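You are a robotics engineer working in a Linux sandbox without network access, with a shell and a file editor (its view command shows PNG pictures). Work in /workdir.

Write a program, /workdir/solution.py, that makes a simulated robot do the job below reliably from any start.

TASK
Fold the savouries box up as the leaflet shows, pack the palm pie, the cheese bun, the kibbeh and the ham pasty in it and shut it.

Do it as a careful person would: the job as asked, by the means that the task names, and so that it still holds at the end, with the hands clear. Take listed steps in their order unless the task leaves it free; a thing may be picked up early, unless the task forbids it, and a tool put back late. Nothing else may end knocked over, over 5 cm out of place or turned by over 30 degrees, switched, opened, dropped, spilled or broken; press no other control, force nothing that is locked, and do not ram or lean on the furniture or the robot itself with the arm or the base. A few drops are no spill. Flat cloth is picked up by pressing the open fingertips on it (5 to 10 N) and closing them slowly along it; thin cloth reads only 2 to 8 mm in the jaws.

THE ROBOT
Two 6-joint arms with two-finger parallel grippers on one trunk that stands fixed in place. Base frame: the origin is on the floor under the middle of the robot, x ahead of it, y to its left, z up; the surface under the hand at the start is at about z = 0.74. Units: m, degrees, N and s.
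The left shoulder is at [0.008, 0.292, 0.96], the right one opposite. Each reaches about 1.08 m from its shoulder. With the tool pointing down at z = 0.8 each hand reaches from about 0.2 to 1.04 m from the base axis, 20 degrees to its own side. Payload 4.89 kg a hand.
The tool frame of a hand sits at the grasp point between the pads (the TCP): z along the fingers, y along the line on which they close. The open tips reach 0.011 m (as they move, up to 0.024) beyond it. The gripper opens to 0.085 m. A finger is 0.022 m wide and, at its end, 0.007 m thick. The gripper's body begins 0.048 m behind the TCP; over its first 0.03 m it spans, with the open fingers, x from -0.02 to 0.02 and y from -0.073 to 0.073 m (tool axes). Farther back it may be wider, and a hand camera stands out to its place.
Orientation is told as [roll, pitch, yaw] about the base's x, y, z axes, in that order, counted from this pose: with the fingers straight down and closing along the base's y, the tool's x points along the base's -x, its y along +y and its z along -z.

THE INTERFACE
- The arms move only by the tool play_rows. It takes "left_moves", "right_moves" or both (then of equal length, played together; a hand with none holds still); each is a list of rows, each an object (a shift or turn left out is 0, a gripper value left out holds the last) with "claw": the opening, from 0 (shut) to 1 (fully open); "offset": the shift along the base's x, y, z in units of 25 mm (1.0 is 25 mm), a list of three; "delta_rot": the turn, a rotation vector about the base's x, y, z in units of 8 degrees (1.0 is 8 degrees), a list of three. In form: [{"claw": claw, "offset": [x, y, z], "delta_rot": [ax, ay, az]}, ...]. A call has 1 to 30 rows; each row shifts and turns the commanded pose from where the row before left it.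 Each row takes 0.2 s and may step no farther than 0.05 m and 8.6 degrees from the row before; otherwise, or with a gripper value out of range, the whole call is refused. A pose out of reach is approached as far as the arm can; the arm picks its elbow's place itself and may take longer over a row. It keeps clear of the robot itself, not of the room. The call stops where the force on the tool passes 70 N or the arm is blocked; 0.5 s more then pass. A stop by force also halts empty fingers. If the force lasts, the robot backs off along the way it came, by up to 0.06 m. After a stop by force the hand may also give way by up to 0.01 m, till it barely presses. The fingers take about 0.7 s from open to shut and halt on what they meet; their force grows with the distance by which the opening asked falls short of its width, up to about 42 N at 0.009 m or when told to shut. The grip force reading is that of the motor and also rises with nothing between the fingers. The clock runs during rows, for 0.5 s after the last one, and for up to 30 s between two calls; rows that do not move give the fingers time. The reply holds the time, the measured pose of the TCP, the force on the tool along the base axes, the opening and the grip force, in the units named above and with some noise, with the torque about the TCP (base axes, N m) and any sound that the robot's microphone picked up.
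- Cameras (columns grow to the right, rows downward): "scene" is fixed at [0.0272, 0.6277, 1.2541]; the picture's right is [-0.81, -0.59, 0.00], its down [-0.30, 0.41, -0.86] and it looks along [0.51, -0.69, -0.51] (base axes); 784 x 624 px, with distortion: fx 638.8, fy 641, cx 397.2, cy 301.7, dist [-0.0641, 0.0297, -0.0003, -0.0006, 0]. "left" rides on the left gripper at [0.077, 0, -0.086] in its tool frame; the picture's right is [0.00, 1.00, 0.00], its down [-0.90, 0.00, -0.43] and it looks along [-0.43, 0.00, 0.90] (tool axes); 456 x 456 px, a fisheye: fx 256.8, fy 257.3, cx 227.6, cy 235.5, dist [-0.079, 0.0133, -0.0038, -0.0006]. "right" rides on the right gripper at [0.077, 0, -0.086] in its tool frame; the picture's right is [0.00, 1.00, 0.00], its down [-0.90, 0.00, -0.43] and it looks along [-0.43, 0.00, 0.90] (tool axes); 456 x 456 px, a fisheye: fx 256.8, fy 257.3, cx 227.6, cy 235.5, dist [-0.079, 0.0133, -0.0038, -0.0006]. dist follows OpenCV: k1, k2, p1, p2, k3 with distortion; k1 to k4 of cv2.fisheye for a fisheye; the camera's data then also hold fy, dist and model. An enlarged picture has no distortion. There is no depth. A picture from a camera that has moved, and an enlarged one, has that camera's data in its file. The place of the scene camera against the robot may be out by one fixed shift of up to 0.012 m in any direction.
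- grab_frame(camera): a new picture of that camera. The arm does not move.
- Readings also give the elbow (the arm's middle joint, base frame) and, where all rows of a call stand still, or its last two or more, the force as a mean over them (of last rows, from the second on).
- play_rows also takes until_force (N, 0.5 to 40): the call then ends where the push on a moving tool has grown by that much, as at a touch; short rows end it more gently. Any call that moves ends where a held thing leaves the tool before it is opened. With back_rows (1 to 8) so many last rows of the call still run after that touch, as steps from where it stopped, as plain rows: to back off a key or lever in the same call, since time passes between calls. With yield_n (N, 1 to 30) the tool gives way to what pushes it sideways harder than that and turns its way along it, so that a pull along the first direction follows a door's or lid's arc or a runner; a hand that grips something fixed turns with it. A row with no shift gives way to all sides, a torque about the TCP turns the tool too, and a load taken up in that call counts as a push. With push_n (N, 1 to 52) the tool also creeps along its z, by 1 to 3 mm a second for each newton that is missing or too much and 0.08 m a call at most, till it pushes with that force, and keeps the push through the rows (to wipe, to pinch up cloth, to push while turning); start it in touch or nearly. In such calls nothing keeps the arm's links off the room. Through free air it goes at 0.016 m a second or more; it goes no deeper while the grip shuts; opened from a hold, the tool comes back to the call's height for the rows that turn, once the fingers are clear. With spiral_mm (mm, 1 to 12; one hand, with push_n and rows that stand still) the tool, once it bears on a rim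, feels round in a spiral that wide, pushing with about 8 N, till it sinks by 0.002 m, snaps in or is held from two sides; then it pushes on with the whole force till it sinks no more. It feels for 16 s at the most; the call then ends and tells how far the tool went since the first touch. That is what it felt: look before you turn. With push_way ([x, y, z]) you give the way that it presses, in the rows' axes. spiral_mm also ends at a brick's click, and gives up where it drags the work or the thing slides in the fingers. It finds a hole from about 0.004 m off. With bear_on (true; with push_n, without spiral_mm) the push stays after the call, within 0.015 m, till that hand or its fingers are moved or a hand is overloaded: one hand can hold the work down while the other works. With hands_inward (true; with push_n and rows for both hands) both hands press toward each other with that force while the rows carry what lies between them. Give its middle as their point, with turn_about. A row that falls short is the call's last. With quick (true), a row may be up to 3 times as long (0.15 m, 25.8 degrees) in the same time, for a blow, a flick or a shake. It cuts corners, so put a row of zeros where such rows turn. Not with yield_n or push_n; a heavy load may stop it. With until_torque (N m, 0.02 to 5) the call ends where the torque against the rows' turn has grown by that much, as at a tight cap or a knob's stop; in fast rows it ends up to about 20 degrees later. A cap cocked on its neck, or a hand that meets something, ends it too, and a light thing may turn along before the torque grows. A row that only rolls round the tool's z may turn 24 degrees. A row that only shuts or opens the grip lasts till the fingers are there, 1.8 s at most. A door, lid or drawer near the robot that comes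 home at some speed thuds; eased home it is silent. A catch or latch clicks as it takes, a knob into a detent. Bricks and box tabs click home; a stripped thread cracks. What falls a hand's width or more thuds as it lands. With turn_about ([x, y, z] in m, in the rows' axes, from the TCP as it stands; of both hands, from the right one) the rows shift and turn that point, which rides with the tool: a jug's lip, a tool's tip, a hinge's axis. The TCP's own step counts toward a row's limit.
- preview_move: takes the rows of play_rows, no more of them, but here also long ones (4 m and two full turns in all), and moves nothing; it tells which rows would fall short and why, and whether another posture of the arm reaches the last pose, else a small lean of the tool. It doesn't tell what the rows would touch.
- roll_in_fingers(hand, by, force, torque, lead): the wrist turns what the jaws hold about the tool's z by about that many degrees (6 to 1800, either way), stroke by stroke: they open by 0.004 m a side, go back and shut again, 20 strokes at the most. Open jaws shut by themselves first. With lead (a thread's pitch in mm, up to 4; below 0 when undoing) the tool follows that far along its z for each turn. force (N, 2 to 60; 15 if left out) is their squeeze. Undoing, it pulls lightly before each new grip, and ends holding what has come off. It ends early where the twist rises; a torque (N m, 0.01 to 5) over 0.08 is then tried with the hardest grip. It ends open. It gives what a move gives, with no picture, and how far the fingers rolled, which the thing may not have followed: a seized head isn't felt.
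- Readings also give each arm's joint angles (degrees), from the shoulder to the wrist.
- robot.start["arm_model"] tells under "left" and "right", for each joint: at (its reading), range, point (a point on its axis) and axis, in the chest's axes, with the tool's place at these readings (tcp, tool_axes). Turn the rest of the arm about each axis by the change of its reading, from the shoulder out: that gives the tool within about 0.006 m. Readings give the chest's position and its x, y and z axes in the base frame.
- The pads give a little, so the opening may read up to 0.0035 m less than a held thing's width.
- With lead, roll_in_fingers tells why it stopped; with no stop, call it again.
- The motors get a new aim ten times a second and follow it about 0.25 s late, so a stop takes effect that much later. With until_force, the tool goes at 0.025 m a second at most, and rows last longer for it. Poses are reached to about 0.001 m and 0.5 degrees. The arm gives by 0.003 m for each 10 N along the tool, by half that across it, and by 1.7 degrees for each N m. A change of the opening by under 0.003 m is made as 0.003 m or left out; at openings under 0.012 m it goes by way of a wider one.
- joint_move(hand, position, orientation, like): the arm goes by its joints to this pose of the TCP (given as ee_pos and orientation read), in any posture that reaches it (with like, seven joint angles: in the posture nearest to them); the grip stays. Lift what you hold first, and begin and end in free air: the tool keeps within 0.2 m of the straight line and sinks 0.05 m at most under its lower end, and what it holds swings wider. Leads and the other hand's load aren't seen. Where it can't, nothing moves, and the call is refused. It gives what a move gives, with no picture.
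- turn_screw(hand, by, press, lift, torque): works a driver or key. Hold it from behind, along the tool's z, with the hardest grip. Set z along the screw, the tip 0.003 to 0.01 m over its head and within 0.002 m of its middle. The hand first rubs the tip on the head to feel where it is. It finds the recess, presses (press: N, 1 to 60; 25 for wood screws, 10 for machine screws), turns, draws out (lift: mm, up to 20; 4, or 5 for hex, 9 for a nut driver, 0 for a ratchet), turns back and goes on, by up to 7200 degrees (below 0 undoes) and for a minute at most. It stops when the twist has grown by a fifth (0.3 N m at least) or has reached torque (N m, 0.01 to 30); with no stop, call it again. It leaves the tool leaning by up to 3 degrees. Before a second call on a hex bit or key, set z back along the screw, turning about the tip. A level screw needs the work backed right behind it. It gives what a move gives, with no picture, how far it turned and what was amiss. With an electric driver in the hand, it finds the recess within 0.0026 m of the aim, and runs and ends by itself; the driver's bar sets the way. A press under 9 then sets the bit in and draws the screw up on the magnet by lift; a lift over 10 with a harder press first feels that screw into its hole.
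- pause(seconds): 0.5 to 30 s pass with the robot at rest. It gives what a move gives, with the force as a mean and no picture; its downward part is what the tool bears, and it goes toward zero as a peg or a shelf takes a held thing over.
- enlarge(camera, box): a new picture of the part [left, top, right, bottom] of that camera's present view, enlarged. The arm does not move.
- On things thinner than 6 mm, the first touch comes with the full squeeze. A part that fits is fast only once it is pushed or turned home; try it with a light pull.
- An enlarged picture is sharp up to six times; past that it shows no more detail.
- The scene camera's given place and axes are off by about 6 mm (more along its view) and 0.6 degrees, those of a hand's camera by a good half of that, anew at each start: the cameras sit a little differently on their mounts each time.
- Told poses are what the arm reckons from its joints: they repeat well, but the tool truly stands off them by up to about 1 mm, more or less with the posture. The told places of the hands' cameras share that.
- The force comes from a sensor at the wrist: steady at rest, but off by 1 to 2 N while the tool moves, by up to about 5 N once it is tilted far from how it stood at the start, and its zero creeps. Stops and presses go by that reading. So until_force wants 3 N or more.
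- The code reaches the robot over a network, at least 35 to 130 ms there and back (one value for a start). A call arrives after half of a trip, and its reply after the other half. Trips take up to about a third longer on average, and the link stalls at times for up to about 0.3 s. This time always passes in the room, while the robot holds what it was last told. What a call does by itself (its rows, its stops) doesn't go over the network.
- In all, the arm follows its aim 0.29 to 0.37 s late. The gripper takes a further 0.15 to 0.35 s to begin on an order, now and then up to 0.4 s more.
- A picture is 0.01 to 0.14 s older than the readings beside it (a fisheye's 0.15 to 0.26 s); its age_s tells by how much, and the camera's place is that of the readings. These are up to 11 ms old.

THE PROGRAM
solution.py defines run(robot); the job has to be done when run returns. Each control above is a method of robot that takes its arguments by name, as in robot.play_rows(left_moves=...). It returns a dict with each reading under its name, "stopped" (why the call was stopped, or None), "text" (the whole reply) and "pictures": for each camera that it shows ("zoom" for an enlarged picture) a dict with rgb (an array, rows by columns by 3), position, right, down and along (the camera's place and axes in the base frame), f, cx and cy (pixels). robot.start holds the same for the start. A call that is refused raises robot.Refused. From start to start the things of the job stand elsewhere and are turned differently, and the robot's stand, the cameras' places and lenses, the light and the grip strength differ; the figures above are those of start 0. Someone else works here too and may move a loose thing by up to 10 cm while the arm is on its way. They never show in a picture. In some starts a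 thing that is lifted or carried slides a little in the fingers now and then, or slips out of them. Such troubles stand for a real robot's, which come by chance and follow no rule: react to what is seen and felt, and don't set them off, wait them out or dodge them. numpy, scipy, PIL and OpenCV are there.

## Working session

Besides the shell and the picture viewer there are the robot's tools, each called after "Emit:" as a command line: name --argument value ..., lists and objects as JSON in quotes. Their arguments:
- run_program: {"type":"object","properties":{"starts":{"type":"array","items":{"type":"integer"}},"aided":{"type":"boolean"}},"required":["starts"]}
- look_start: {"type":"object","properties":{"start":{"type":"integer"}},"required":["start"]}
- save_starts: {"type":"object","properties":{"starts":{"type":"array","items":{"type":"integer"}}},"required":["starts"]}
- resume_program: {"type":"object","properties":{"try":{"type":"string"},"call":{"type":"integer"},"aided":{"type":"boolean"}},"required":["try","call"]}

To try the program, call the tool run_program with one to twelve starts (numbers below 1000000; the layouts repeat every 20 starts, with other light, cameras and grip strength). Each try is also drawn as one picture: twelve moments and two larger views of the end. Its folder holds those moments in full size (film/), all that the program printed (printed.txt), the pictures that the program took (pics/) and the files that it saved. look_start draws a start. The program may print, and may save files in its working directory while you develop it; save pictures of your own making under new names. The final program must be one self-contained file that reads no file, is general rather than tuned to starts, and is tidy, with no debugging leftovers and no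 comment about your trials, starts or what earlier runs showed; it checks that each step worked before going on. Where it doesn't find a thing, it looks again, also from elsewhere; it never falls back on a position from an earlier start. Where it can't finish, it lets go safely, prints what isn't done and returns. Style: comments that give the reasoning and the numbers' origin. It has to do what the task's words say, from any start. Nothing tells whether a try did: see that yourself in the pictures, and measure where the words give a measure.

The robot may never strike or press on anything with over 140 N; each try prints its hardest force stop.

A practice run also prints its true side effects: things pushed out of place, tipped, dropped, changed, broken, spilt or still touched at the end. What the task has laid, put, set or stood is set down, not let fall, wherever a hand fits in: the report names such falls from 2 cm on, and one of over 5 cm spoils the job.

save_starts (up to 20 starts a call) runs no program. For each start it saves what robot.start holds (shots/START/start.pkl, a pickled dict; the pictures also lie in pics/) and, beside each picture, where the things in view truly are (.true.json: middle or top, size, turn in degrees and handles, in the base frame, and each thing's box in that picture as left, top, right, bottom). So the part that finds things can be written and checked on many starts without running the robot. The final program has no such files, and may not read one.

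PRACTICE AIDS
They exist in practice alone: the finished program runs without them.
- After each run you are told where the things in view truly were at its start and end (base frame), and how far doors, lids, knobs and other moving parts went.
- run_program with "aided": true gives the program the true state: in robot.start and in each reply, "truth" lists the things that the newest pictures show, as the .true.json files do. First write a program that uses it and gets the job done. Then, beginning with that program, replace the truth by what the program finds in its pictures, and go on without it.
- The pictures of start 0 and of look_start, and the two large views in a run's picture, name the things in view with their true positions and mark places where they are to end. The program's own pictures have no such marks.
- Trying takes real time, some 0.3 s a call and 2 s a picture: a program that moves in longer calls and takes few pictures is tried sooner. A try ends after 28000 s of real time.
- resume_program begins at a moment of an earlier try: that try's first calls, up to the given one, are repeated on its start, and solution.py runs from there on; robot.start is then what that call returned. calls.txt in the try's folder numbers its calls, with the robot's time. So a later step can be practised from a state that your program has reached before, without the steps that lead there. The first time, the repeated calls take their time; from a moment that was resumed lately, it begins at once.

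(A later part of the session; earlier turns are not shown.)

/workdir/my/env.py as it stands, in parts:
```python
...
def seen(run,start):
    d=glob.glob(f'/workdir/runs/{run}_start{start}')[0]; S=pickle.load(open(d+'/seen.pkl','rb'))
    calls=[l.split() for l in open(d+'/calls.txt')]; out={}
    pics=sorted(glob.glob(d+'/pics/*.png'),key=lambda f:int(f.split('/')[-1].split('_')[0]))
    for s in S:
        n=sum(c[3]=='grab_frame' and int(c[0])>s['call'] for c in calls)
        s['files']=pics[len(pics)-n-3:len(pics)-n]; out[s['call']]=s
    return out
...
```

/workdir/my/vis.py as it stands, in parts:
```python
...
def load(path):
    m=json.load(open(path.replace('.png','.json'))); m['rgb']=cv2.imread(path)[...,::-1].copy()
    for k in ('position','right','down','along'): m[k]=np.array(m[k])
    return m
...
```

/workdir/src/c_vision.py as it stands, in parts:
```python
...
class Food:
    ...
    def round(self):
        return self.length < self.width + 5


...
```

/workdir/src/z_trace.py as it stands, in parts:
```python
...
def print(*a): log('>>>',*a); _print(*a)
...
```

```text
truly, at the end (base frame, m): savouries box middle [0.435, 0.083, 0.741], turned -12.0 degrees; savouries box wall top middle [0.419, 0.006, 0.794], turned to 92.6 degrees (shut 90.0, open 0.0); savouries box front wall middle [0.419, 0.002, 0.768], turned to 89.5 degrees (shut 90.0, open 0.0); savouries box lid flap middle [0.421, 0.014, 0.772], turned to 87.2 degrees (shut 90.0, open 0.0); savouries box inner wall middle [0.42, 0.009, 0.768], turned to 86.6 degrees (shut 90.0, open 0.0); savouries box lid middle [0.437, 0.09, 0.794], turned to 92.5 degrees (shut 90.0, open 0.0); savouries box left lid wing middle [0.363, 0.101, 0.774], turned to 96.6 degrees (shut 90.0, open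 0.0); savouries box left side middle [0.356, 0.099, 0.768], turned to 91.0 degrees (shut 90.0, open 0.0); savouries box right side middle [0.515, 0.066, 0.768], turned to 90.9 degrees (shut 90.0, open 0.0); savouries box back wall middle [0.452, 0.164, 0.768], turned to 87.6 degrees (shut 90.0, open 0.0); savouries box left back ear middle [0.4, 0.17, 0.768], turned to 89.5 degrees (shut 90.0, open 0.0); small baking tray middle [0.503, -0.265, 0.744], turned 36.0 degrees; savouries box leaflet middle [0.791, 0.194, 0.873], turned -103.0 degrees
truly, parts that move: savouries box right back ear turns from 90 (shut) to 0 (open) degrees: 0 at the start, -0.5 to 116.3 on the way, 89.5 at the end; savouries box right side turns from 90 (shut) to 0 (open) degrees: -0 at the start, -0 to 110 on the way, 90.9 at the end; savouries box back wall turns from 90 (shut) to 0 (open) degrees: -0 at the start, -0.8 to 90.5 on the way, 87.6 at the end; savouries box right lid wing turns from 90 (shut) to 0 (open) degrees: 0 at the start, 0 to 172 on the way, 96.5 at the end; savouries box right front ear turns from 90 (shut) to 0 (open) degrees: -0 at the start, -0.5 to 157.6 on the way, 89.6 at the end; savouries box lid turns from 90 (shut) to 0 (open) degrees: 0 at the start, 0 to 92.5 on the way, 92.5 at the end; savouries box front wall turns from 90 (shut) to 0 (open) degrees: -0 at the start, -0 to 120.5 on the way, 89.5 at the end; savouries box left back ear turns from 90 (shut) to 0 (open) degrees: 0 at the start, -1.9 to 90.3 on the way, 89.5 at the end
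lock the front wall: the inner wall did not roll down
pack the ham pasty: the ham pasty slipped out
pack the ham pasty: the ham pasty slipped out
The box is folded, packed and shut.

start 29: the program ran to its end; ended at 737 s after 408 calls; force stops 0; side effects: none; picture: runs/051_start29/film.png
truly, at the start (base frame, m): savouries box middle [0.531, 0.041, 0.741], turned -25.0 degrees; palm pie middle [0.506, -0.239, 0.758], turned -138.0 degrees; savouries box inside top [0.532, 0.043, 0.743], turned -25.0 degrees; cheese bun middle [0.443, -0.295, 0.758], turned -138.0 degrees; kibbeh middle [0.562, -0.301, 0.758], turned -58.0 degrees; ham pasty middle [0.5, -0.357, 0.755], turned -38.0 degrees; small baking tray middle [0.503, -0.298, 0.744], turned -138.0 degrees; savouries box right side middle [0.63, -0.004, 0.741], turned to -0.0 degrees (shut 90.0, open 0.0); savouries box back wall middle [0.577, 0.14, 0.741], turned to -0.0 degrees (shut 90.0, open 0.0); savouries box front wall middle [0.486, -0.057, 0.741], turned to -0.0 degrees (shut 90.0, open 0.0); savouries box right back ear middle [0.675, 0.093, 0.741], turned to 0.0 degrees (shut 90.0, open 0.0); savouries box left side middle [0.433, 0.087, 0.741], turned to -0.0 degrees (shut 90.0, open 0.0); savouries box right front ear middle [0.584, -0.102, 0.741], turned to -0.0 degrees (shut 90.0, open 0.0); savouries box wall top middle [0.473, -0.084, 0.741], turned to -0.0 degrees (shut 90.0, open 0.0); savouries box left back ear middle [0.479, 0.185, 0.741], turned to 0.0 degrees (shut 90.0, open 0.0); savouries box left front ear middle [0.388, -0.011, 0.741], turned to -0.0 degrees (shut 90.0, open 0.0)
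truly, at the end (base frame, m): savouries box middle [0.528, 0.043, 0.741], turned -26.0 degrees; savouries box wall top middle [0.494, -0.028, 0.794], turned to 93.6 degrees (shut 90.0, open 0.0); savouries box front wall middle [0.492, -0.031, 0.768], turned to 89.5 degrees (shut 90.0, open 0.0); savouries box lid flap middle [0.497, -0.021, 0.771], turned to 87.0 degrees (shut 90.0, open 0.0); savouries box inner wall middle [0.496, -0.025, 0.768], turned to 85.7 degrees (shut 90.0, open 0.0); savouries box lid middle [0.531, 0.049, 0.794], turned to 92.8 degrees (shut 90.0, open 0.0); savouries box left lid wing middle [0.463, 0.079, 0.774], turned to 96.4 degrees (shut 90.0, open 0.0); savouries box left side middle [0.455, 0.078, 0.768], turned to 91.0 degrees (shut 90.0, open 0.0); savouries box right side middle [0.601, 0.007, 0.768], turned to 90.6 degrees (shut 90.0, open 0.0); savouries box back wall middle [0.564, 0.117, 0.768], turned to 87.7 degrees (shut 90.0, open 0.0); savouries box left back ear middle [0.516, 0.136, 0.768], turned to 89.5 degrees (shut 90.0, open 0.0); savouries box leaflet middle [0.851, 0.102, 0.873], turned -108.0 degrees; small baking tray middle [0.503, -0.298, 0.744], turned -138.0 degrees
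truly, parts that move: savouries box right side turns from 90 (shut) to 0 (open) degrees: -0 at the start, -0 to 108.6 on the way, 90.6 at the end; savouries box back wall turns from 90 (shut) to 0 (open) degrees: -0 at the start, -0.3 to 90.5 on the way, 87.7 at the end; savouries box front wall turns from 90 (shut) to 0 (open) degrees: -0 at the start, -0 to 121 on the way, 89.5 at the end; savouries box right back ear turns from 90 (shut) to 0 (open) degrees: 0 at the start, -0.4 to 110.9 on the way, 89.5 at the end; savouries box left side turns from 90 (shut) to 0 (open) degrees: -0 at the start, -0 to 109.2 on the way, 91 at the end; savouries box right front ear turns from 90 (shut) to 0 (open) degrees: -0 at the start, -0.4 to 157.3 on the way, 89.6 at the end; savouries box wall top turns from 90 (shut) to 0 (open) degrees: -0 at the start, -0 to 94.9 on the way, 93.6 at the end; savouries box left back ear turns from 90 (shut) to 0 (open) degrees: 0 at the start, -2.2 to 90.2 on the way, 89.5 at the end
lock the front wall: the tabs of the inner wall did not catch
lock the front wall: the tabs of the inner wall did not catch
The box is folded, packed and shut.

start 31: the program ran to its end; ended at 745 s after 409 calls; force stops 1, the hardest at 70 N; side effects: none; picture: runs/051_start31/film.png
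truly, at the start (base frame, m): savouries box middle [0.42, 0.319, 0.741], turned -175.0 degrees; palm pie middle [0.461, -0.141, 0.758], turned -132.0 degrees; savouries box inside top [0.42, 0.317, 0.743], turned -175.0 degrees; cheese bun middle [0.406, -0.203, 0.758], turned -132.0 degrees; kibbeh middle [0.524, -0.197, 0.758], turned -52.0 degrees; ham pasty middle [0.469, -0.259, 0.755], turned -32.0 degrees; savouries box left back ear middle [0.537, 0.222, 0.741], turned to 0.0 degrees (shut 90.0, open 0.0); savouries box left lid wing middle [0.537, 0.114, 0.741], turned to 0.0 degrees (shut 90.0, open 0.0); savouries box back wall middle [0.43, 0.211, 0.741], turned to -0.0 degrees (shut 90.0, open 0.0); savouries box lid middle [0.439, 0.108, 0.741], turned to 0.0 degrees (shut 90.0, open 0.0); savouries box left side middle [0.527, 0.329, 0.741], turned to -0.0 degrees (shut 90.0, open 0.0); small baking tray middle [0.465, -0.2, 0.744], turned -132.0 degrees; savouries box leaflet middle [0.724, 0.373, 0.873], turned -87.0 degrees; savouries box lid flap middle [0.449, 0.01, 0.741], turned to 0.0 degrees (shut 90.0, open 0.0); savouries box right lid wing middle [0.343, 0.096, 0.741], turned to 0.0 degrees (shut 90.0, open 0.0); savouries box right back ear middle [0.322, 0.201, 0.741], turned to 0.0 degrees (shut 90.0, open 0.0)
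truly, at the end (base frame, m): savouries box middle [0.403, 0.251, 0.741], turned -158.0 degrees; palm pie middle [0.418, 0.284, 0.757], turned -96.0 degrees; savouries box inside top [0.404, 0.249, 0.743], turned -158.0 degrees; cheese bun middle [0.44, 0.23, 0.757], turned -113.0 degrees; kibbeh middle [0.525, -0.195, 0.758], turned -52.0 degrees; ham pasty middle [0.469, -0.259, 0.755], turned -32.0 degrees; small baking tray middle [0.465, -0.2, 0.744], turned -132.0 degrees; savouries box lid flap middle [0.492, 0.035, 0.899], turned to 46.4 degrees (shut 90.0, open 0.0); savouries box lid middle [0.472, 0.083, 0.822], turned to 18.1 degrees (shut 90.0, open 0.0); savouries box right lid wing middle [0.399, 0.066, 0.838], turned to 96.9 degrees (shut 90.0, open 0.0); savouries box wall top middle [0.373, 0.324, 0.794], turned to 93.4 degrees (shut 90.0, open 0.0); savouries box front wall middle [0.372, 0.327, 0.768], turned to 89.5 degrees (shut 90.0, open 0.0); savouries box inner wall middle [0.374, 0.32, 0.768], turned to 85.8 degrees (shut 90.0, open 0.0); savouries box left side middle [0.479, 0.282, 0.768], turned to 89.6 degrees (shut 90.0, open 0.0); savouries box back wall middle [0.443, 0.154, 0.754], turned to 28.1 degrees (shut 90.0, open 0.0); savouries box right side middle [0.328, 0.22, 0.768], turned to 89.6 degrees (shut 90.0, open 0.0)
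truly, parts that move: savouries box left back ear turns from 90 (shut) to 0 (open) degrees: 0 at the start, -0.6 to 112.5 on the way, 88.7 at the end; savouries box left lid wing turns from 90 (shut) to 0 (open) degrees: 0 at the start, 0 to 171 on the way, 96.4 at the end; savouries box back wall turns from 90 (shut) to 0 (open) degrees: -0 at the start, -1.7 to 86 on the way, 28.1 at the end; savouries box lid turns from 90 (shut) to 0 (open) degrees: 0 at the start, -0.1 to 38 on the way, 18.1 at the end; savouries box left side turns from 90 (shut) to 0 (open) degrees: -0 at the start, -0 to 110.2 on the way, 89.6 at the end; savouries box lid flap turns from 90 (shut) to 0 (open) degrees: 0 at the start, 0 to 83.8 on the way, 46.4 at the end; savouries box right lid wing turns from 90 (shut) to 0 (open) degrees: 0 at the start, -0.1 to 171.8 on the way, 96.9 at the end; savouries box right back ear turns from 90 (shut) to 0 (open) degrees: 0 at the start, -0.5 to 114.7 on the way, 88.1 at the end
lock the front wall: a move fell short (stopped in row 14 (left hand): the force on the tool passed its limit at 70 N (the readings are from after the stop); the commanded pose is now the measured one)
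lock the front wall: the tabs of the inner wall did not catch
pack the kibbeh: a move fell short (out of reach)
pack the kibbeh: a move fell short (out of reach)
pack the kibbeh: a move fell short (out of reach)
pack the kibbeh: a move fell short (out of reach)

start 39: the program ran to its end; ended at 185 s after 116 calls; force stops 0; side effects: none; picture: runs/051_start39/film.png
truly, at the start (base frame, m): savouries box middle [0.381, 0.236, 0.741], turned 19.0 degrees; palm pie middle [0.403, -0.239, 0.758], turned 11.0 degrees; savouries box inside top [0.38, 0.237, 0.743], turned 19.0 degrees; cheese bun middle [0.485, -0.223, 0.758], turned 11.0 degrees; kibbeh middle [0.387, -0.157, 0.758], turned 91.0 degrees; ham pasty middle [0.469, -0.141, 0.755], turned 111.0 degrees; savouries box leaflet middle [0.704, 0.374, 0.873], turned -74.0 degrees; savouries box right front ear middle [0.518, 0.17, 0.741], turned to -0.0 degrees (shut 90.0, open 0.0); savouries box right side middle [0.483, 0.271, 0.741], turned to -0.0 degrees (shut 90.0, open 0.0); savouries box right back ear middle [0.447, 0.373, 0.741], turned to 0.0 degrees (shut 90.0, open 0.0); savouries box front wall middle [0.416, 0.133, 0.741], turned to -0.0 degrees (shut 90.0, open 0.0); savouries box wall top middle [0.426, 0.105, 0.741], turned to -0.0 degrees (shut 90.0, open 0.0); savouries box inner wall middle [0.436, 0.077, 0.741], turned to -0.0 degrees (shut 90.0, open 0.0); small baking tray middle [0.436, -0.19, 0.744], turned 11.0 degrees
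truly, at the end (base frame, m): savouries box middle [0.479, 0.131, 0.742], turned 14.0 degrees; palm pie middle [0.403, -0.239, 0.758], turned 11.0 degrees; savouries box inside top [0.479, 0.132, 0.743], turned 14.0 degrees; cheese bun middle [0.485, -0.223, 0.758], turned 11.0 degrees; kibbeh middle [0.387, -0.157, 0.758], turned 91.0 degrees; ham pasty middle [0.469, -0.141, 0.755], turned 111.0 degrees; savouries box left front ear middle [0.432, 0.038, 0.779], turned to 88.7 degrees (shut 90.0, open 0.0); savouries box right front ear middle [0.563, 0.07, 0.779], turned to 88.9 degrees (shut 90.0, open 0.0); savouries box wall top middle [0.512, -0.004, 0.742], turned to 0.0 degrees (shut 90.0, open 0.0); savouries box inner wall middle [0.519, -0.032, 0.742], turned to 0.0 degrees (shut 90.0, open 0.0); savouries box front wall middle [0.505, 0.025, 0.742], turned to 0.0 degrees (shut 90.0, open 0.0); savouries box lid flap middle [0.406, 0.431, 0.742], turned to 0.0 degrees (shut 90.0, open 0.0); savouries box lid middle [0.429, 0.336, 0.741], turned to 0.0 degrees (shut 90.0, open 0.0); savouries box right lid wing middle [0.523, 0.362, 0.742], turned to 0.0 degrees (shut 90.0, open 0.0); savouries box left lid wing middle [0.334, 0.316, 0.742], turned to 0.0 degrees (shut 90.0, open 0.0); savouries box left side middle [0.388, 0.108, 0.765], turned to 62.7 degrees (shut 90.0, open 0.0)
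truly, parts that move: savouries box right front ear turns from 90 (shut) to 0 (open) degrees: -0 at the start, -0.6 to 97.6 on the way, 88.9 at the end; savouries box right side turns from 90 (shut) to 0 (open) degrees: -0 at the start, -0 to 111.3 on the way, 62.6 at the end; savouries box right back ear turns from 90 (shut) to 0 (open) degrees: 0 at the start, -0.6 to 109.2 on the way, 88.5 at the end; savouries box front wall turns from 90 (shut) to 0 (open) degrees: -0 at the start, -0 to -0 on the way, 0 at the end; savouries box wall top turns from 90 (shut) to 0 (open) degrees: -0 at the start, -0 to -0 on the way, 0 at the end; savouries box inner wall turns from 90 (shut) to 0 (open) degrees: -0 at the start, -0 to -0 on the way, 0 at the end; savouries box right lid wing turns from 90 (shut) to 0 (open) degrees: 0 at the start, 0 to 0 on the way, 0 at the end; savouries box back wall turns from 90 (shut) to 0 (open) degrees: -0 at the start, -0 to -0 on the way, -0 at the end
lock the front wall: there is no room to work round the box
lock the front wall: there is no room to work round the box
lock the front wall: there is no room to work round the box
```

```bash
cd /workdir; ./sm 051
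```

```text
20: 0@34 <fold up a side: ('side', 1) slipped off the pad> 1@62 2@74 3@99 (460 60 -10) 4@163 5@183 6@191 7@198 8@228 9@251 10@275 11@305 <pack the ham pasty: the ham pasty slipped out> <pack the ham pasty: the ham pasty slipped out> 12@393 13@421 <The box is folded, packed and shut.> 
21: 0@34 (520 405 -5) 1@67 2@79 (480 225 -5) 3@116 <lock the front wall: the tabs of the inner wall did not catch> 4@199 <crease a wing: the edge of ('wing', -1) is not where it was seen> 5@238 6@246 7@253 8@283 9@307 10@334 11@361 12@388 13@416 <The box is folded, packed and shut.> 
22: 0@34 (480 165 0) 1@66 2@78 3@103 (490 225 -5) <lock the front wall: the tabs of the inner wall did not catch> 4@210 5@230 6@238 7@245 8@275 9@302 10@334 11@361 <pack the ham pasty: the ham pasty slipped out> 12@419 13@447 <The box is folded, packed and shut.> 
23: 0@34 1@42 2@54 3@79 (520 120 -5) <lock the front wall: the inner wall did not roll down> <lock the front wall: the inner wall did not roll down> <lock the front wall: the fingers missed the back ears> GIVE UP 
24: 0@34 (420 90 -20) 1@67 2@79 3@104 <lock the front wall: the inner wall did not roll down> <lock the front wall: the inner wall did not roll down> <lock the front wall: the inner wall did not roll down> GIVE UP 
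25: <Nothing is done: a move fell short (out of reach)> 
26: 0@34 1@42 (500 210 -5) 2@78 3@103 <lock the front wall: the inner wall did not roll down> 4@175 5@195 6@203 7@210 8@240 9@265 10@291 11@321 12@348 <shut the lid: the lid does not stay shut> <shut the lid: the lid does not stay shut> <shut the lid: the lid does not stay shut> GIVE UP 
27: 0@34 (500 225 -5) <fold up a side: a move fell short (out of reach)> (500 225 -5) 1@74 2@86 3@111 <lock the front wall: the inner wall did not roll down> <lock the front wall: the tabs of the inner wall did not catch> 4@219 5@245 6@253 7@260 <raise the lid: a move fell short (stopped in row 10 (left hand): the force on the tool passed its limit at 80 > <raise the lid: a move fell short (stopped in row 9 (left hand): the force on the tool passed its limit at 83 N> <raise the lid: a move fell short (stopped in row 9 (left hand): the force on the tool passed its limit at 85 N> GIVE UP 
28: 0@34 1@42 2@54 3@79 <lock the front wall: the inner wall did not roll down> 4@151 5@171 6@179 7@186 8@216 9@245 10@266 11@293 <pack the ham pasty: the ham pasty slipped out> <pack the ham pasty: the ham pasty slipped out> 12@380 13@408 <The box is folded, packed and shut.> 
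29: 0@34 1@42 2@54 3@79 <lock the front wall: the tabs of the inner wall did not catch> <lock the front wall: the tabs of the inner wall did not catch> 4@207 5@227 6@235 7@242 8@272 9@299 10@324 11@349 12@380 13@408 <The box is folded, packed and shut.> 
31: 0@34 (400 285 -180) 1@66 2@78 (410 165 -215) (410 165 -215) 3@115 (430 195 -210) (430 195 -210) <lock the front wall: a move fell short (stopped in row 14 (left hand): the force on the tool passed its limit > (440 195 -210) (440 195 -210) <lock the front wall: the tabs of the inner wall did not catch> (440 195 -210) 4@258 (380 270 -180) 5@290 6@298 7@305 8@335 9@362 10@384 <pack the kibbeh: a move fell short (out of reach)> <pack the kibbeh: a move fell short (out of reach)> <pack the kibbeh: a move fell short (out of reach)> <pack the kibbeh: a move fell short (out of reach)> GIVE UP 
39: 0@34 (480 135 15) 1@66 2@78 3@103 (479 133 14) <lock the front wall: there is no room to work round the box> (479 131 14) <lock the front wall: there is no room to work round the box> (478 131 14) <lock the front wall: there is no room to work round the box> GIVE UP 
```

```bash
cd /workdir; lk(){ echo "--- $1"; W=175 ./lg 051 $1 'DONE 3' | sed '/DONE 4/q' | grep -vE 'hold:|let_go|slide_to|plan' | sed 's/<lock_front//; s/lock_front://; s/ [0-9]*s / /; s/\[e[^]]*\]//g; s/ [0-9.]*s / /'; }; lk 20; lk 21 | head -34; lk 29 | sed -n '4,20p'
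```

```text
--- 20
== DONE 3 turn in two ears at call 99, 156s
  see#105   err(-1.2 -0.6 0.0)  
  see#112   err(-0.2 -1.1 0.0)  
  see#117   err(-0.4 -0.9 0.1)  
  see#124   err(-0.4 -1.0 -0.1)  
#125 press_edge:1240<lift L(1 47 3)F(-2 6 40)w0g17.0 R(-0 -167 2)F(2 -12 2)w50g6.7  
#126 lift:1250 L(1 47 3)F(-1 7 40)w0g16.3 R(-0 -150 41)F(1 -11 7)w50g6.7 IW=33 WT=14 
#129 1287 L(1 47 3)F(-1 3 40)w0g16.6 R(-1 -108 137)w47 FW=64 IW=18 LS=54 RS=54 WT=22 
  see#133   err(0.1 -0.8 -0.0)  
#135 1298 L(1 47 3)F(0 3 40)w0g16.6 R(124 -30 115)w0g14.8 LS=59 RS=59 
  see#139   err(-0.4 -0.4 -0.0)  
#141 1298 L(-2 47 3)F(-6 3 41)w0g16.9 R(125 -30 114)w0g14.3 |box(-4.0 0.6 -1.6) LS=70 RS=70 
  see#145   err(-0.4 -0.8 -0.0) WT=25/20 
#147 1301 L(1 80 111)w85 R(-0 -151 131)w38  
  see#151   err(-0.8 -1.0 0.0)  
#152 1303 L(3 79 43)F(-0 -0 13)w53g2.2 LS=92 RS=92 
   ! 154 stopped in row 4 (right hand): the held thing left the tool; the commanded pose is now the measured one
#155 1306 L(1 79 40)F(1 0 10)w53g1.4 R(0 -79 26)w9g9.6 FW=90 IW=114 LFE=90 WT=66 
   ! 156 heard: click, click
#156 1311 L(-55 -77 61)F(-3 4 29)w0g12.0 R(0 -78 24)F(-1 -3 11)w10g9.8 IW=100 LS=89 RS=89 WT=80 HANDS 7@28/29
#157 1315 L(-55 -78 61)F(-5 3 40)w0g12.2 R(-0 -79 26)w12 IW=93 WT=86 HANDS 7@2/7
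#158 1316 L(-50 70 104)w0g16.1  HANDS 8@0/9
#159 1317 L(-0 260 178)w85 R(1 -140 178)w85  
  see#163   err(-0.8 -0.9 -0.0) LFE=85/90 
== DONE 4 lock the front wall at call 163, 298s
--- 21
== DONE 3 turn in two ears at call 116, 181s
#117 press_edge:1240<lift L(-1 44 3)F(-0 5 41)w0g19.8 R(1 -166 2)F(-1 -12 6)w50g6.8  
#118 lift:1250 L(-1 44 3)F(-0 6 41)w0g20.3 R(2 -149 42)F(-2 -12 7)w50g6.9 IW=34 WT=14 
#121 1287 L(-1 45 3)F(-1 1 42)w0g20.0 R(1 -107 137)w48 FW=65 IW=17 LS=54 RS=54 WT=17 
  see#125   err(-0.4 -0.5 0.1)  
#127 1298 L(-1 44 3)F(-0 2 41)w0g20.4 R(126 -28 114)w0g20.3 LS=59 RS=58 
  see#131   err(-0.3 -0.4 0.1)  
#133 1298 L(-3 44 3)F(-5 2 42)w0g20.2 R(126 -27 115)w0g20.2 LS=70 RS=70 
  see#137   err(-0.3 -0.2 0.1)  
#139 1301 L(-1 77 110)w85 R(2 -149 131)w38  
  see#143   err(0.1 -0.3 0.0)  
#144 1303 L(1 77 41)F(0 1 12)w53g2.5 LS=92 RS=92 
#147 1306 L(0 78 40)F(0 0 10)w54g1.7 R(1 -77 27)F(0 -3 -0)w9g9.1 FW=90 IW=114 WT=66 
   ! 148 stopped in row 4 (left hand): the held thing left the tool; the commanded pose is now the measured one
   ! 149 heard: click, click
#149 1311 L(-55 -77 61)F(-2 4 30)w0g15.0 R(-0 -78 25)F(-1 -3 9)w10g10.1 IW=100 LS=89 RS=89 WT=81 HANDS 7@28/29
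#150 1315 L(-55 -77 61)F(-3 5 41)w0g15.2 R(-0 -79 27)w12 IW=92 WT=88 HANDS 7@2/7
#151 1316 L(-50 71 106)w0g17.9  HANDS 8@0/9
#152 1317 L(-0 260 179)w85 R(0 -140 179)w85  
  see#156   err(-0.4 -0.7 0.0) WT=74/90 
>>> lock the front wall: the tabs of the inner wall did not catch
#157 back_off:1188<_back L(2 261 182)w85 R(2 -140 181)w85  
#158 park:1183 L(-0 261 180)w85 R(0 -139 180)w85  
  see#162   err(-0.4 -0.8 0.0) WT=73/90 
  see#167   err(-0.5 -0.4 -0.0) WT=73/90 
  see#174   err(-0.5 -0.9 -0.1) WT=73/90 
  see#178   err(-0.8 -1.0 -0.1) FW=94/90 WT=58/90 
#180 1301 L(-1 78 112)w85 R(-0 -151 131)w38  
  see#184   err(-0.4 -1.2 0.0) WT=59/90 
#185 1303 L(0 79 43)F(1 -1 11)w52g1.7 LS=92 RS=92 
#188 1306 L(-0 79 43)F(0 -1 11)w52g1.6 R(-1 -77 28)w10g13.0  
#189 1311 L(-57 -77 61)F(-0 3 25)w0g15.5 R(-1 -77 28)F(-2 -3 13)w10g12.7  HANDS 7@28/29
#190 1314 L(-57 -76 60)F(-2 4 37)w0g15.4 R(-1 -78 27)F(-2 -4 14)w10g12.8 IW=86 WT=95 HANDS 7@0/3
#81 lift:1250 L(-0 45 3)F(-1 6 39)w0g19.9 R(-1 -150 42)F(-1 -11 7)w50g6.0 IW=34 WT=14 
#84 1287 L(0 45 3)F(-2 1 41)w0g19.6 R(-1 -107 137)w47 FW=66 IW=19 LFE=90 LS=54 RFE=90 RS=53 WT=16 
  see#88   err(-1.9 0.5 0.1) RFE=86/90 
#90 1298 L(0 44 3)F(-2 2 40)w0g20.2 R(125 -29 114)w0g21.6 LS=58 RS=58 
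  see#94   err(-1.7 0.6 0.1) RFE=86/90 
#96 1298 L(-3 44 3)F(-8 2 42)w0g20.2 R(125 -30 114)w0g21.3 |box(-2.2 -1.1 -1.6) LS=71 RS=70 
  see#100   err(-1.2 0.8 0.1) RFE=86/90 
#102 1301 L(1 78 111)w85 R(-0 -151 130)w38  
  see#106   err(-1.1 0.7 0.2)  
#107 1303 L(1 78 42)F(-0 -1 11)w51g2.0 LS=92 RS=92 
#110 1306 L(1 78 41)F(1 0 8)w52g1.1 R(-0 -80 27)w9g16.7 FW=90 IW=113 WT=67 
   ! 111 heard: click, click
#111 1311 L(-54 -77 62)F(-3 2 27)w0g17.1 R(-0 -79 25)F(-0 -2 11)w10g17.8 IW=100 LS=89 RS=89 WT=80 HANDS 7@28/29
#112 1315 L(-54 -78 61)F(-4 2 37)w0g16.9 R(-1 -80 27)w12 IW=97 WT=82 HANDS 7@2/7
#113 1316 L(-49 70 106)w0g21.0  HANDS 8@0/9
#114 1317 L(0 259 179)w84 R(-1 -141 178)w85  
  see#118   err(-1.8 0.6 0.1) WT=74/90 RFE=84/90 
```

```bash
cd /workdir && cat > lk <<'E'
#!/bin/sh
echo "--- $2"; W=175 /workdir/lg $1 $2 'DONE 3' | sed '/DONE 4/q' | grep -vE 'hold:|let_go|slide_to|plan|park:|back_off|left the tool|err\([^)]*\) +[0-9.]*s *$|DONE 3' | sed -E 's/<lock_front//; s/lock_front://; s/ [0-9]*s / /; s/\[e[^]]*\]//g; s/ [0-9.]*s / /; s/w0g[0-9.]*//g; s/ L\(-?[0-9] 4[0-9] [0-9]\)F\([^)]*\)//; s/lock the front wall: //'
E
chmod +x lk; ./lk 051 23; ./lk 051 24;  ./lk 051 26 | head -18; ./lk 051 28 | head -18
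```

```text
--- 23
#104 press_edge:1240<lift R(-1 -167 3)F(-1 -10 7)w49g5.7  
#105 lift:1250 R(-1 -150 41)F(-0 -11 7)w49g6.3 IW=32 WT=14 
#108 1287 R(-1 -108 137)w47 FW=51 IW=42 RS=70 WT=1 
  see#112   err(0.2 -0.4 0.0) FW=59/51 WT=53/22 
#114 1301 L(1 78 111)w85 R(-1 -151 130)w38  
  see#118   err(0.4 -1.5 0.1) WT=55/22 
#119 1303 L(2 78 43)F(-0 -0 13)w52g2.4 LS=92 RS=92 
#122 1306 L(1 79 42)F(-1 1 11)w53g2.1 R(0 -76 30)F(3 5 5)w12g15.6 FW=91 IW=128 RFE=90 WT=43 
>>> the inner wall did not roll down
  see#128   err(0.0 -1.1 -0.0) LS=70/88 
#146 1301 L(-1 79 112)w85 R(-0 -152 130)w38  
#151 1303 L(-0 79 42)F(-0 2 10)w52g1.9 LS=92 RS=92 
#154 1306 L(-0 79 42)F(-0 2 8)w52g0.7 R(-2 -79 28)w12g15.1 |box(-0.1 -2.9 -0.1) FW=91 IW=127 LBE=81 LFE=90 RBE=80 RFE=90 WT=45 
>>> the inner wall did not roll down
  see#160   err(0.6 -1.0 0.0) LBE=86/77 RBE=84/74 
  see#165   err(0.5 -0.8 -0.1) LBE=86/77 RBE=83/74 
  see#172   err(0.5 -0.7 -0.2) LBE=86/77 RBE=83/74 
  see#176   err(0.5 -0.7 -0.0) LBE=85/77 RBE=82/74 
#178 1301 L(-1 78 111)w85 R(1 -150 131)w38  
  see#182   err(0.5 -1.4 -0.1) LBE=85/77 RBE=82/74 
#183 1303 L(0 78 38)w50  
>>> the fingers missed the back ears
GIVE UP
--- 24
#105 press_edge:1240<lift R(2 -166 2)F(0 -15 8)w51g8.8  
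#106 lift:1250 R(2 -150 42)F(-0 -12 8)w50g7.0 IW=34 WT=13 
#109 1287 R(1 -107 137)w47 FW=65 IW=21 LS=54 RS=54 WT=19 HANDS 14@56/71
#115 1298 R(127 -30 114) LS=60 RS=56 
#121 1298 R(126 -31 114) |box(3.6 0.4 2.0) LS=71 
#127 1301 L(0 79 110)w85 R(1 -152 130)w38  
#132 1303 L(1 79 39)F(-0 1 5)w53 |box(3.3 -0.3 -0.2) LS=90 RS=88 
#135 1306 R(1 -76 31)F(1 3 8)w18g23.3 |box(3.4 -1.4 0.0) FW=89 IW=66 RS=91 WT=95 
>>> the inner wall did not roll down
  see#141   err(1.0 0.4 0.1) RBE=89/86 
  see#146   err(0.4 0.3 0.1) RBE=89/86 
  see#153   err(0.8 0.8 0.3) RBE=89/86 
  see#157   err(1.0 0.5 0.1) FW=69/65 RBE=89/86 
#159 1301 L(0 78 111)w85 R(-1 -151 130)w38  
  see#163   err(0.9 0.2 0.1) RBE=89/86 
#164 1303 L(1 78 41)F(1 0 8)w52g0.6 LS=92 RS=92 
#167 1306 L(-0 78 40)F(-1 -0 9)w53g1.3 R(0 -78 28)w16g20.0 |box(-0.8 -2.7 0.1) FW=89 IW=80 LBE=82 RFE=90 WT=85 
>>> the inner wall did not roll down
  see#173   err(1.3 0.1 0.2) LBE=87/81 RBE=89/82 
  see#178   err(1.1 0.4 0.2) LBE=87/81 RBE=89/82 
  see#185   err(1.0 0.5 0.1) LBE=87/81 RBE=89/82 
  see#189   err(1.0 0.5 0.1) LBE=87/81 RBE=89/82 
#191 1301 L(-1 79 111)w85 R(1 -152 131)w38  
  see#195   err(1.3 0.1 0.3) LBE=87/81 RBE=89/82 
#196 1303 L(1 79 41)F(1 0 8)w52g0.8 LS=91 RS=92 
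#199 1306 L(1 78 40)F(-0 1 10)w53g1.6 R(0 -78 27)F(-0 -2 4)w14g23.4 |box(-1.6 -2.6 -0.3) FW=89 IW=94 LBE=80 RFE=90 WT=76 
>>> the inner wall did not roll down
GIVE UP
--- 26
#104 press_edge:1240<liftw0 R(0 -167 2)F(1 -14 5)w49g7.9  
#105 lift:1250w0 R(0 -148 42)F(-0 -10 7)w49g6.6 IW=36 WT=14 
#108 1287w0 R(-0 -106 137)w47 FW=65 IW=18 LS=54 RS=54 WT=18 HANDS 14@56/71
#114 1298w0 R(124 -29 114)w0 LS=57 RS=57 
#120 1298w0 R(125 -29 114)w0 |box(2.9 1.4 0.9) LS=70 
#126 1301 L(1 78 111)w84 R(-0 -150 130)w38  
#131 1303 L(1 78 39)F(-2 0 9)w50g0.8 |box(4.0 1.7 0.2) LS=92 RS=87 
#134 1306 L(-0 78 38)F(-1 0 8)w50 R(0 -77 30)F(-1 0 6)w15g38.6 |box(5.1 -0.2 0.2) FW=89 IW=88 LBE=86 RBE=85 RS=91 WT=80 
>>> the inner wall did not roll down
  see#140   err(-0.4 -1.0 -0.0) LBE=87/84 RBE=87/83 
  see#145   err(-0.4 -1.0 0.1) LBE=87/84 RBE=87/83 
#158 1301 L(0 77 112)w85 R(-1 -150 130)w38 |box(2.2 0.4 0.2)  
#163 1303 L(1 77 42)F(-0 -1 10)w52g1.4 LS=92 RS=92 
#167 1306 L(1 79 41)F(-0 -1 11)w52g2.2 R(-0 -78 27)F(-0 4 0)w9g18.0 FW=90 IW=110 WT=70 
   ! 168 heard: click, click
#168 1311 L(-55 -77 61)F(-2 3 28) R(0 -78 26)F(-1 -1 11)w10g19.0 IW=100 LS=89 RS=89 WT=81 HANDS 7@28/29
#169 1315 L(-55 -78 61)F(-3 2 39) R(-0 -78 27)w12 tilt 1 IW=89 WT=90 HANDS 7@2/7
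--- 28
#80 press_edge:1240<liftw0 R(1 -167 2)F(1 -18 5)w50g9.6  
#81 lift:1250w0 R(1 -149 42)F(0 -10 6)w49g5.7 IW=34 WT=14 
#84 1287w0 R(-0 -107 137)w47 FW=65 IW=18 LS=54 RS=53 WT=18 
#90 1298w0 R(126 -28 115) LS=59 RS=59 
#96 1298w0 R(125 -28 115) |box(2.6 1.1 1.6) LS=71 
#102 1301 L(1 77 111)w85 R(1 -149 131)w38  
#107 1303 L(0 77 39)F(-2 -1 8)w50 LS=92 RS=89 
#110 1306 L(0 77 38)F(-1 -1 6)w50 R(1 -75 30)F(1 2 5)w13g42.0 |box(2.4 3.2 -0.3) FW=89 IW=97 WT=74 
>>> the inner wall did not roll down
#134 1301 L(0 78 112)w85 R(0 -151 131)w38  
#139 1303 L(2 78 42)F(1 1 8)w50g1.2 LS=92 RS=92 
#142 1306 L(1 79 39)F(-1 -1 10)w50g2.0 R(0 -77 26)w9g23.0 FW=90 IW=111 RFE=90 WT=70 
#143 1311 L(-55 -77 62)F(-5 4 33)w0 R(1 -77 26)F(-1 -3 12)w9g23.0  HANDS 7@28/29
   ! 144 heard: click, click
#144 1314 L(-55 -77 61)F(-5 6 42)w0 R(1 -78 24)F(-1 -3 13)w10g23.5 IW=96 WT=84 HANDS 7@0/3
#145 1315 L(-55 -78 60)F(-4 3 41)w0 R(-0 -78 25)w12 IW=87 WT=93 HANDS 7@4/7
#146 1316 L(-50 70 105)  HANDS 7@0/9
```

```bash
cd /workdir && for s in 28 24; do W=150 ./lg 051 $s | grep -A9 'lock_front:1287' | head -10 | sed -E 's/\[e[^]]*\]//'; done; python3 - <<'E'
import pickle
for s,cs in ((28,(88,94,100,106)),(24,(113,119,125,131)),(23,(103,112,118))):
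  for e in pickle.load(open(f'/workdir/runs/051_start{s}/seen.pkl','rb')):
    if e['call'] in cs: print(s,e['call'],e['args'],[(round(e['after'][3][('side',k)]),round(e['true'][3][('side',k)])) for k in(-1,1)],[round(v,1) for v in e['true'][:3]])
E
W=170 ./lg 051 23 | sed -n '/DONE 2/,/#108/p' | cut -c1-170 | grep -v 'see#'
```

```text
#84 157s lock_front:1287 L(0 44 3)F(-1 0 41)w0 R(-0 -107 137)w47 FW=65 IW=18 LS=54 RS=53 WT=18 
  see#88   err(0.6 -0.7 0.1)  0.8s 
#90 171s lock_front:1298 L(0 44 3)F(-0 1 40)w0 R(126 -28 115)w0g26.6 LS=59 RS=59 
  see#94   err(0.4 -0.7 0.0)  0.5s 
#96 184s lock_front:1298 L(1 45 3)F(1 2 41)w0 R(125 -28 115)w0g26.5 |box(2.6 1.1 1.6) LS=71 
  see#100   err(0.2 -0.6 -0.1)  0.4s 
#101 188s let_go:1178<lock_front L(-0 44 103)w0  
#102 192s lock_front:1301 L(1 77 111)w85 R(1 -149 131)w38  
  see#106   err(0.4 -0.8 0.0)  0.3s 
#107 207s lock_front:1303 L(0 77 39)F(-2 -1 8)w50 LS=92 RS=89 
#109 191s lock_front:1287 L(1 46 3)F(-1 1 41)w0g16.4 R(1 -107 137)w47 FW=65 IW=21 LS=54 RS=54 WT=19 HANDS 14@56/71
  see#113   err(1.5 0.9 0.1)  0.8s 
#115 205s lock_front:1298 L(1 46 3)F(0 2 40)w0g16.9 R(127 -30 114)w0g17.9 LS=60 RS=56 
  see#119   err(1.1 0.8 0.1)  0.5s 
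#121 218s lock_front:1298 L(2 47 3)F(5 3 39)w0g16.5 R(126 -31 114)w0g18.6 |box(3.6 0.4 2.0) LS=71 
  see#125   err(0.9 0.4 0.1)  0.5s 
#126 221s let_go:1178<lock_front L(-0 47 103)w0g17.1  
#127 225s lock_front:1301 L(0 79 110)w85 R(1 -152 130)w38  
  see#131   err(1.1 -0.4 0.1)  0.3s 
#132 241s lock_front:1303 L(1 79 39)F(-0 1 5)w53 |box(3.3 -0.3 -0.2) LS=90 RS=88 
28 88 ({'front wall': 62, 'wall top': 22, ('side', -1): 58, ('side', 1): 58},) [(55, 54), (53, 53)] [np.float64(428.8), np.float64(96.2), np.float64(-12.8)]
28 94 ({('side', -1): 71, ('side', 1): 71},) [(61, 59), (59, 59)] [np.float64(428.8), np.float64(96.3), np.float64(-12.8)]
28 100 ({('side', -1): 71, ('side', 1): 71},) [(72, 71), (58, 58)] [np.float64(431.8), np.float64(96.0), np.float64(-11.2)]
28 106 () [(71, 71), (58, 58)] [np.float64(431.8), np.float64(96.0), np.float64(-11.1)]
24 113 ({'front wall': 62, 'wall top': 22, ('side', -1): 58, ('side', 1): 58},) [(55, 54), (53, 54)] [np.float64(423.0), np.float64(89.0), np.float64(-19.3)]
24 119 ({('side', -1): 71, ('side', 1): 71},) [(62, 60), (56, 56)] [np.float64(423.2), np.float64(89.0), np.float64(-19.4)]
24 125 ({('side', -1): 71, ('side', 1): 71},) [(72, 71), (57, 57)] [np.float64(427.9), np.float64(88.5), np.float64(-17.2)]
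24 131 () [(72, 71), (56, 57)] [np.float64(428.0), np.float64(89.0), np.float64(-17.1)]
23 103 () [(72, 71), (61, 62)] [np.float64(523.5), np.float64(120.4), np.float64(-4.6)]
23 112 ({'front wall': 62, 'wall top': 22, ('side', -1): 58, ('side', 1): 58},) [(72, 71), (69, 70)] [np.float64(523.8), np.float64(120.6), np.float64(-4.6)]
23 118 () [(71, 71), (70, 70)] [np.float64(523.8), np.float64(121.4), np.float64(-4.6)]
== DONE 2 turn in two ears at call 54, 88s
#55 91s let_go:1178<hold R(0 -43 103)w0g20.9  
#56 95s hold:1161<fold_ears L(0 45 128)w0g21.0 R(-135 -130 112)w14  
#61 98s hold:1163<fold_ears L(-0 46 4)F(-2 1 15)w0g21.3  
#62 99s hold:1167<fold_ears L(0 45 3)F(-7 2 37)w0g21.0  
#63 100s hold:1167<fold_ears L(0 45 3)F(-3 -1 41)w0g21.2  
#69 113s fold_ears:1277 L(-1 46 3)F(-1 1 41)w0g21.1 R(-1 -99 130)w50 LFE=89 
#75 128s fold_ears:1277 L(-0 46 3)F(-1 1 42)w0g21.2 R(-0 -100 130)w50 RFE=87 
== DONE 3 turn in two ears at call 79, 129s
  plan (520 61 18) -> (520 120 -5) [33, 67, 69, 69, 89, 77] 1.2s
#80 134s let_go:1178<slide_to L(-0 46 104)w0g21.1  
#81 138s slide_to:1223<make_room L(0 260 178)w85 R(-82 -10 119)w70  
#86 144s slide_to:1225<make_room R(-81 -10 23)F(1 2 4)w3g21.4 LS=90 
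#87 152s slide_to:1231<make_room L(1 261 178)w85 R(-82 -11 123)w70 |box(3.3 0.6 0.5) LS=71 
#92 158s hold:1161<lock_front L(0 45 128)w0g21.2 R(-1 -180 132)w47  
#97 161s hold:1163<lock_front L(1 46 3)F(-3 -0 17)w0g21.0  
#98 163s hold:1167<lock_front L(1 46 3)F(-4 0 40)w0g21.1  
#99 164s hold:1167<lock_front L(1 46 3)F(-2 -2 43)w0g20.7  
#104 168s press_edge:1240<lift L(0 46 3)F(-2 4 42)w0g21.2 R(-1 -167 3)F(-1 -10 7)w49g5.7  
#105 173s lift:1250<lock_front L(1 46 3)F(-2 5 42)w0g21.0 R(-1 -150 41)F(-0 -11 7)w49g6.3 IW=32 WT=14 
#108 189s lock_front:1287 L(1 46 3)F(-1 1 42)w0g21.0 R(-1 -108 137)w47 FW=51 IW=42 RS=70 WT=1 
```

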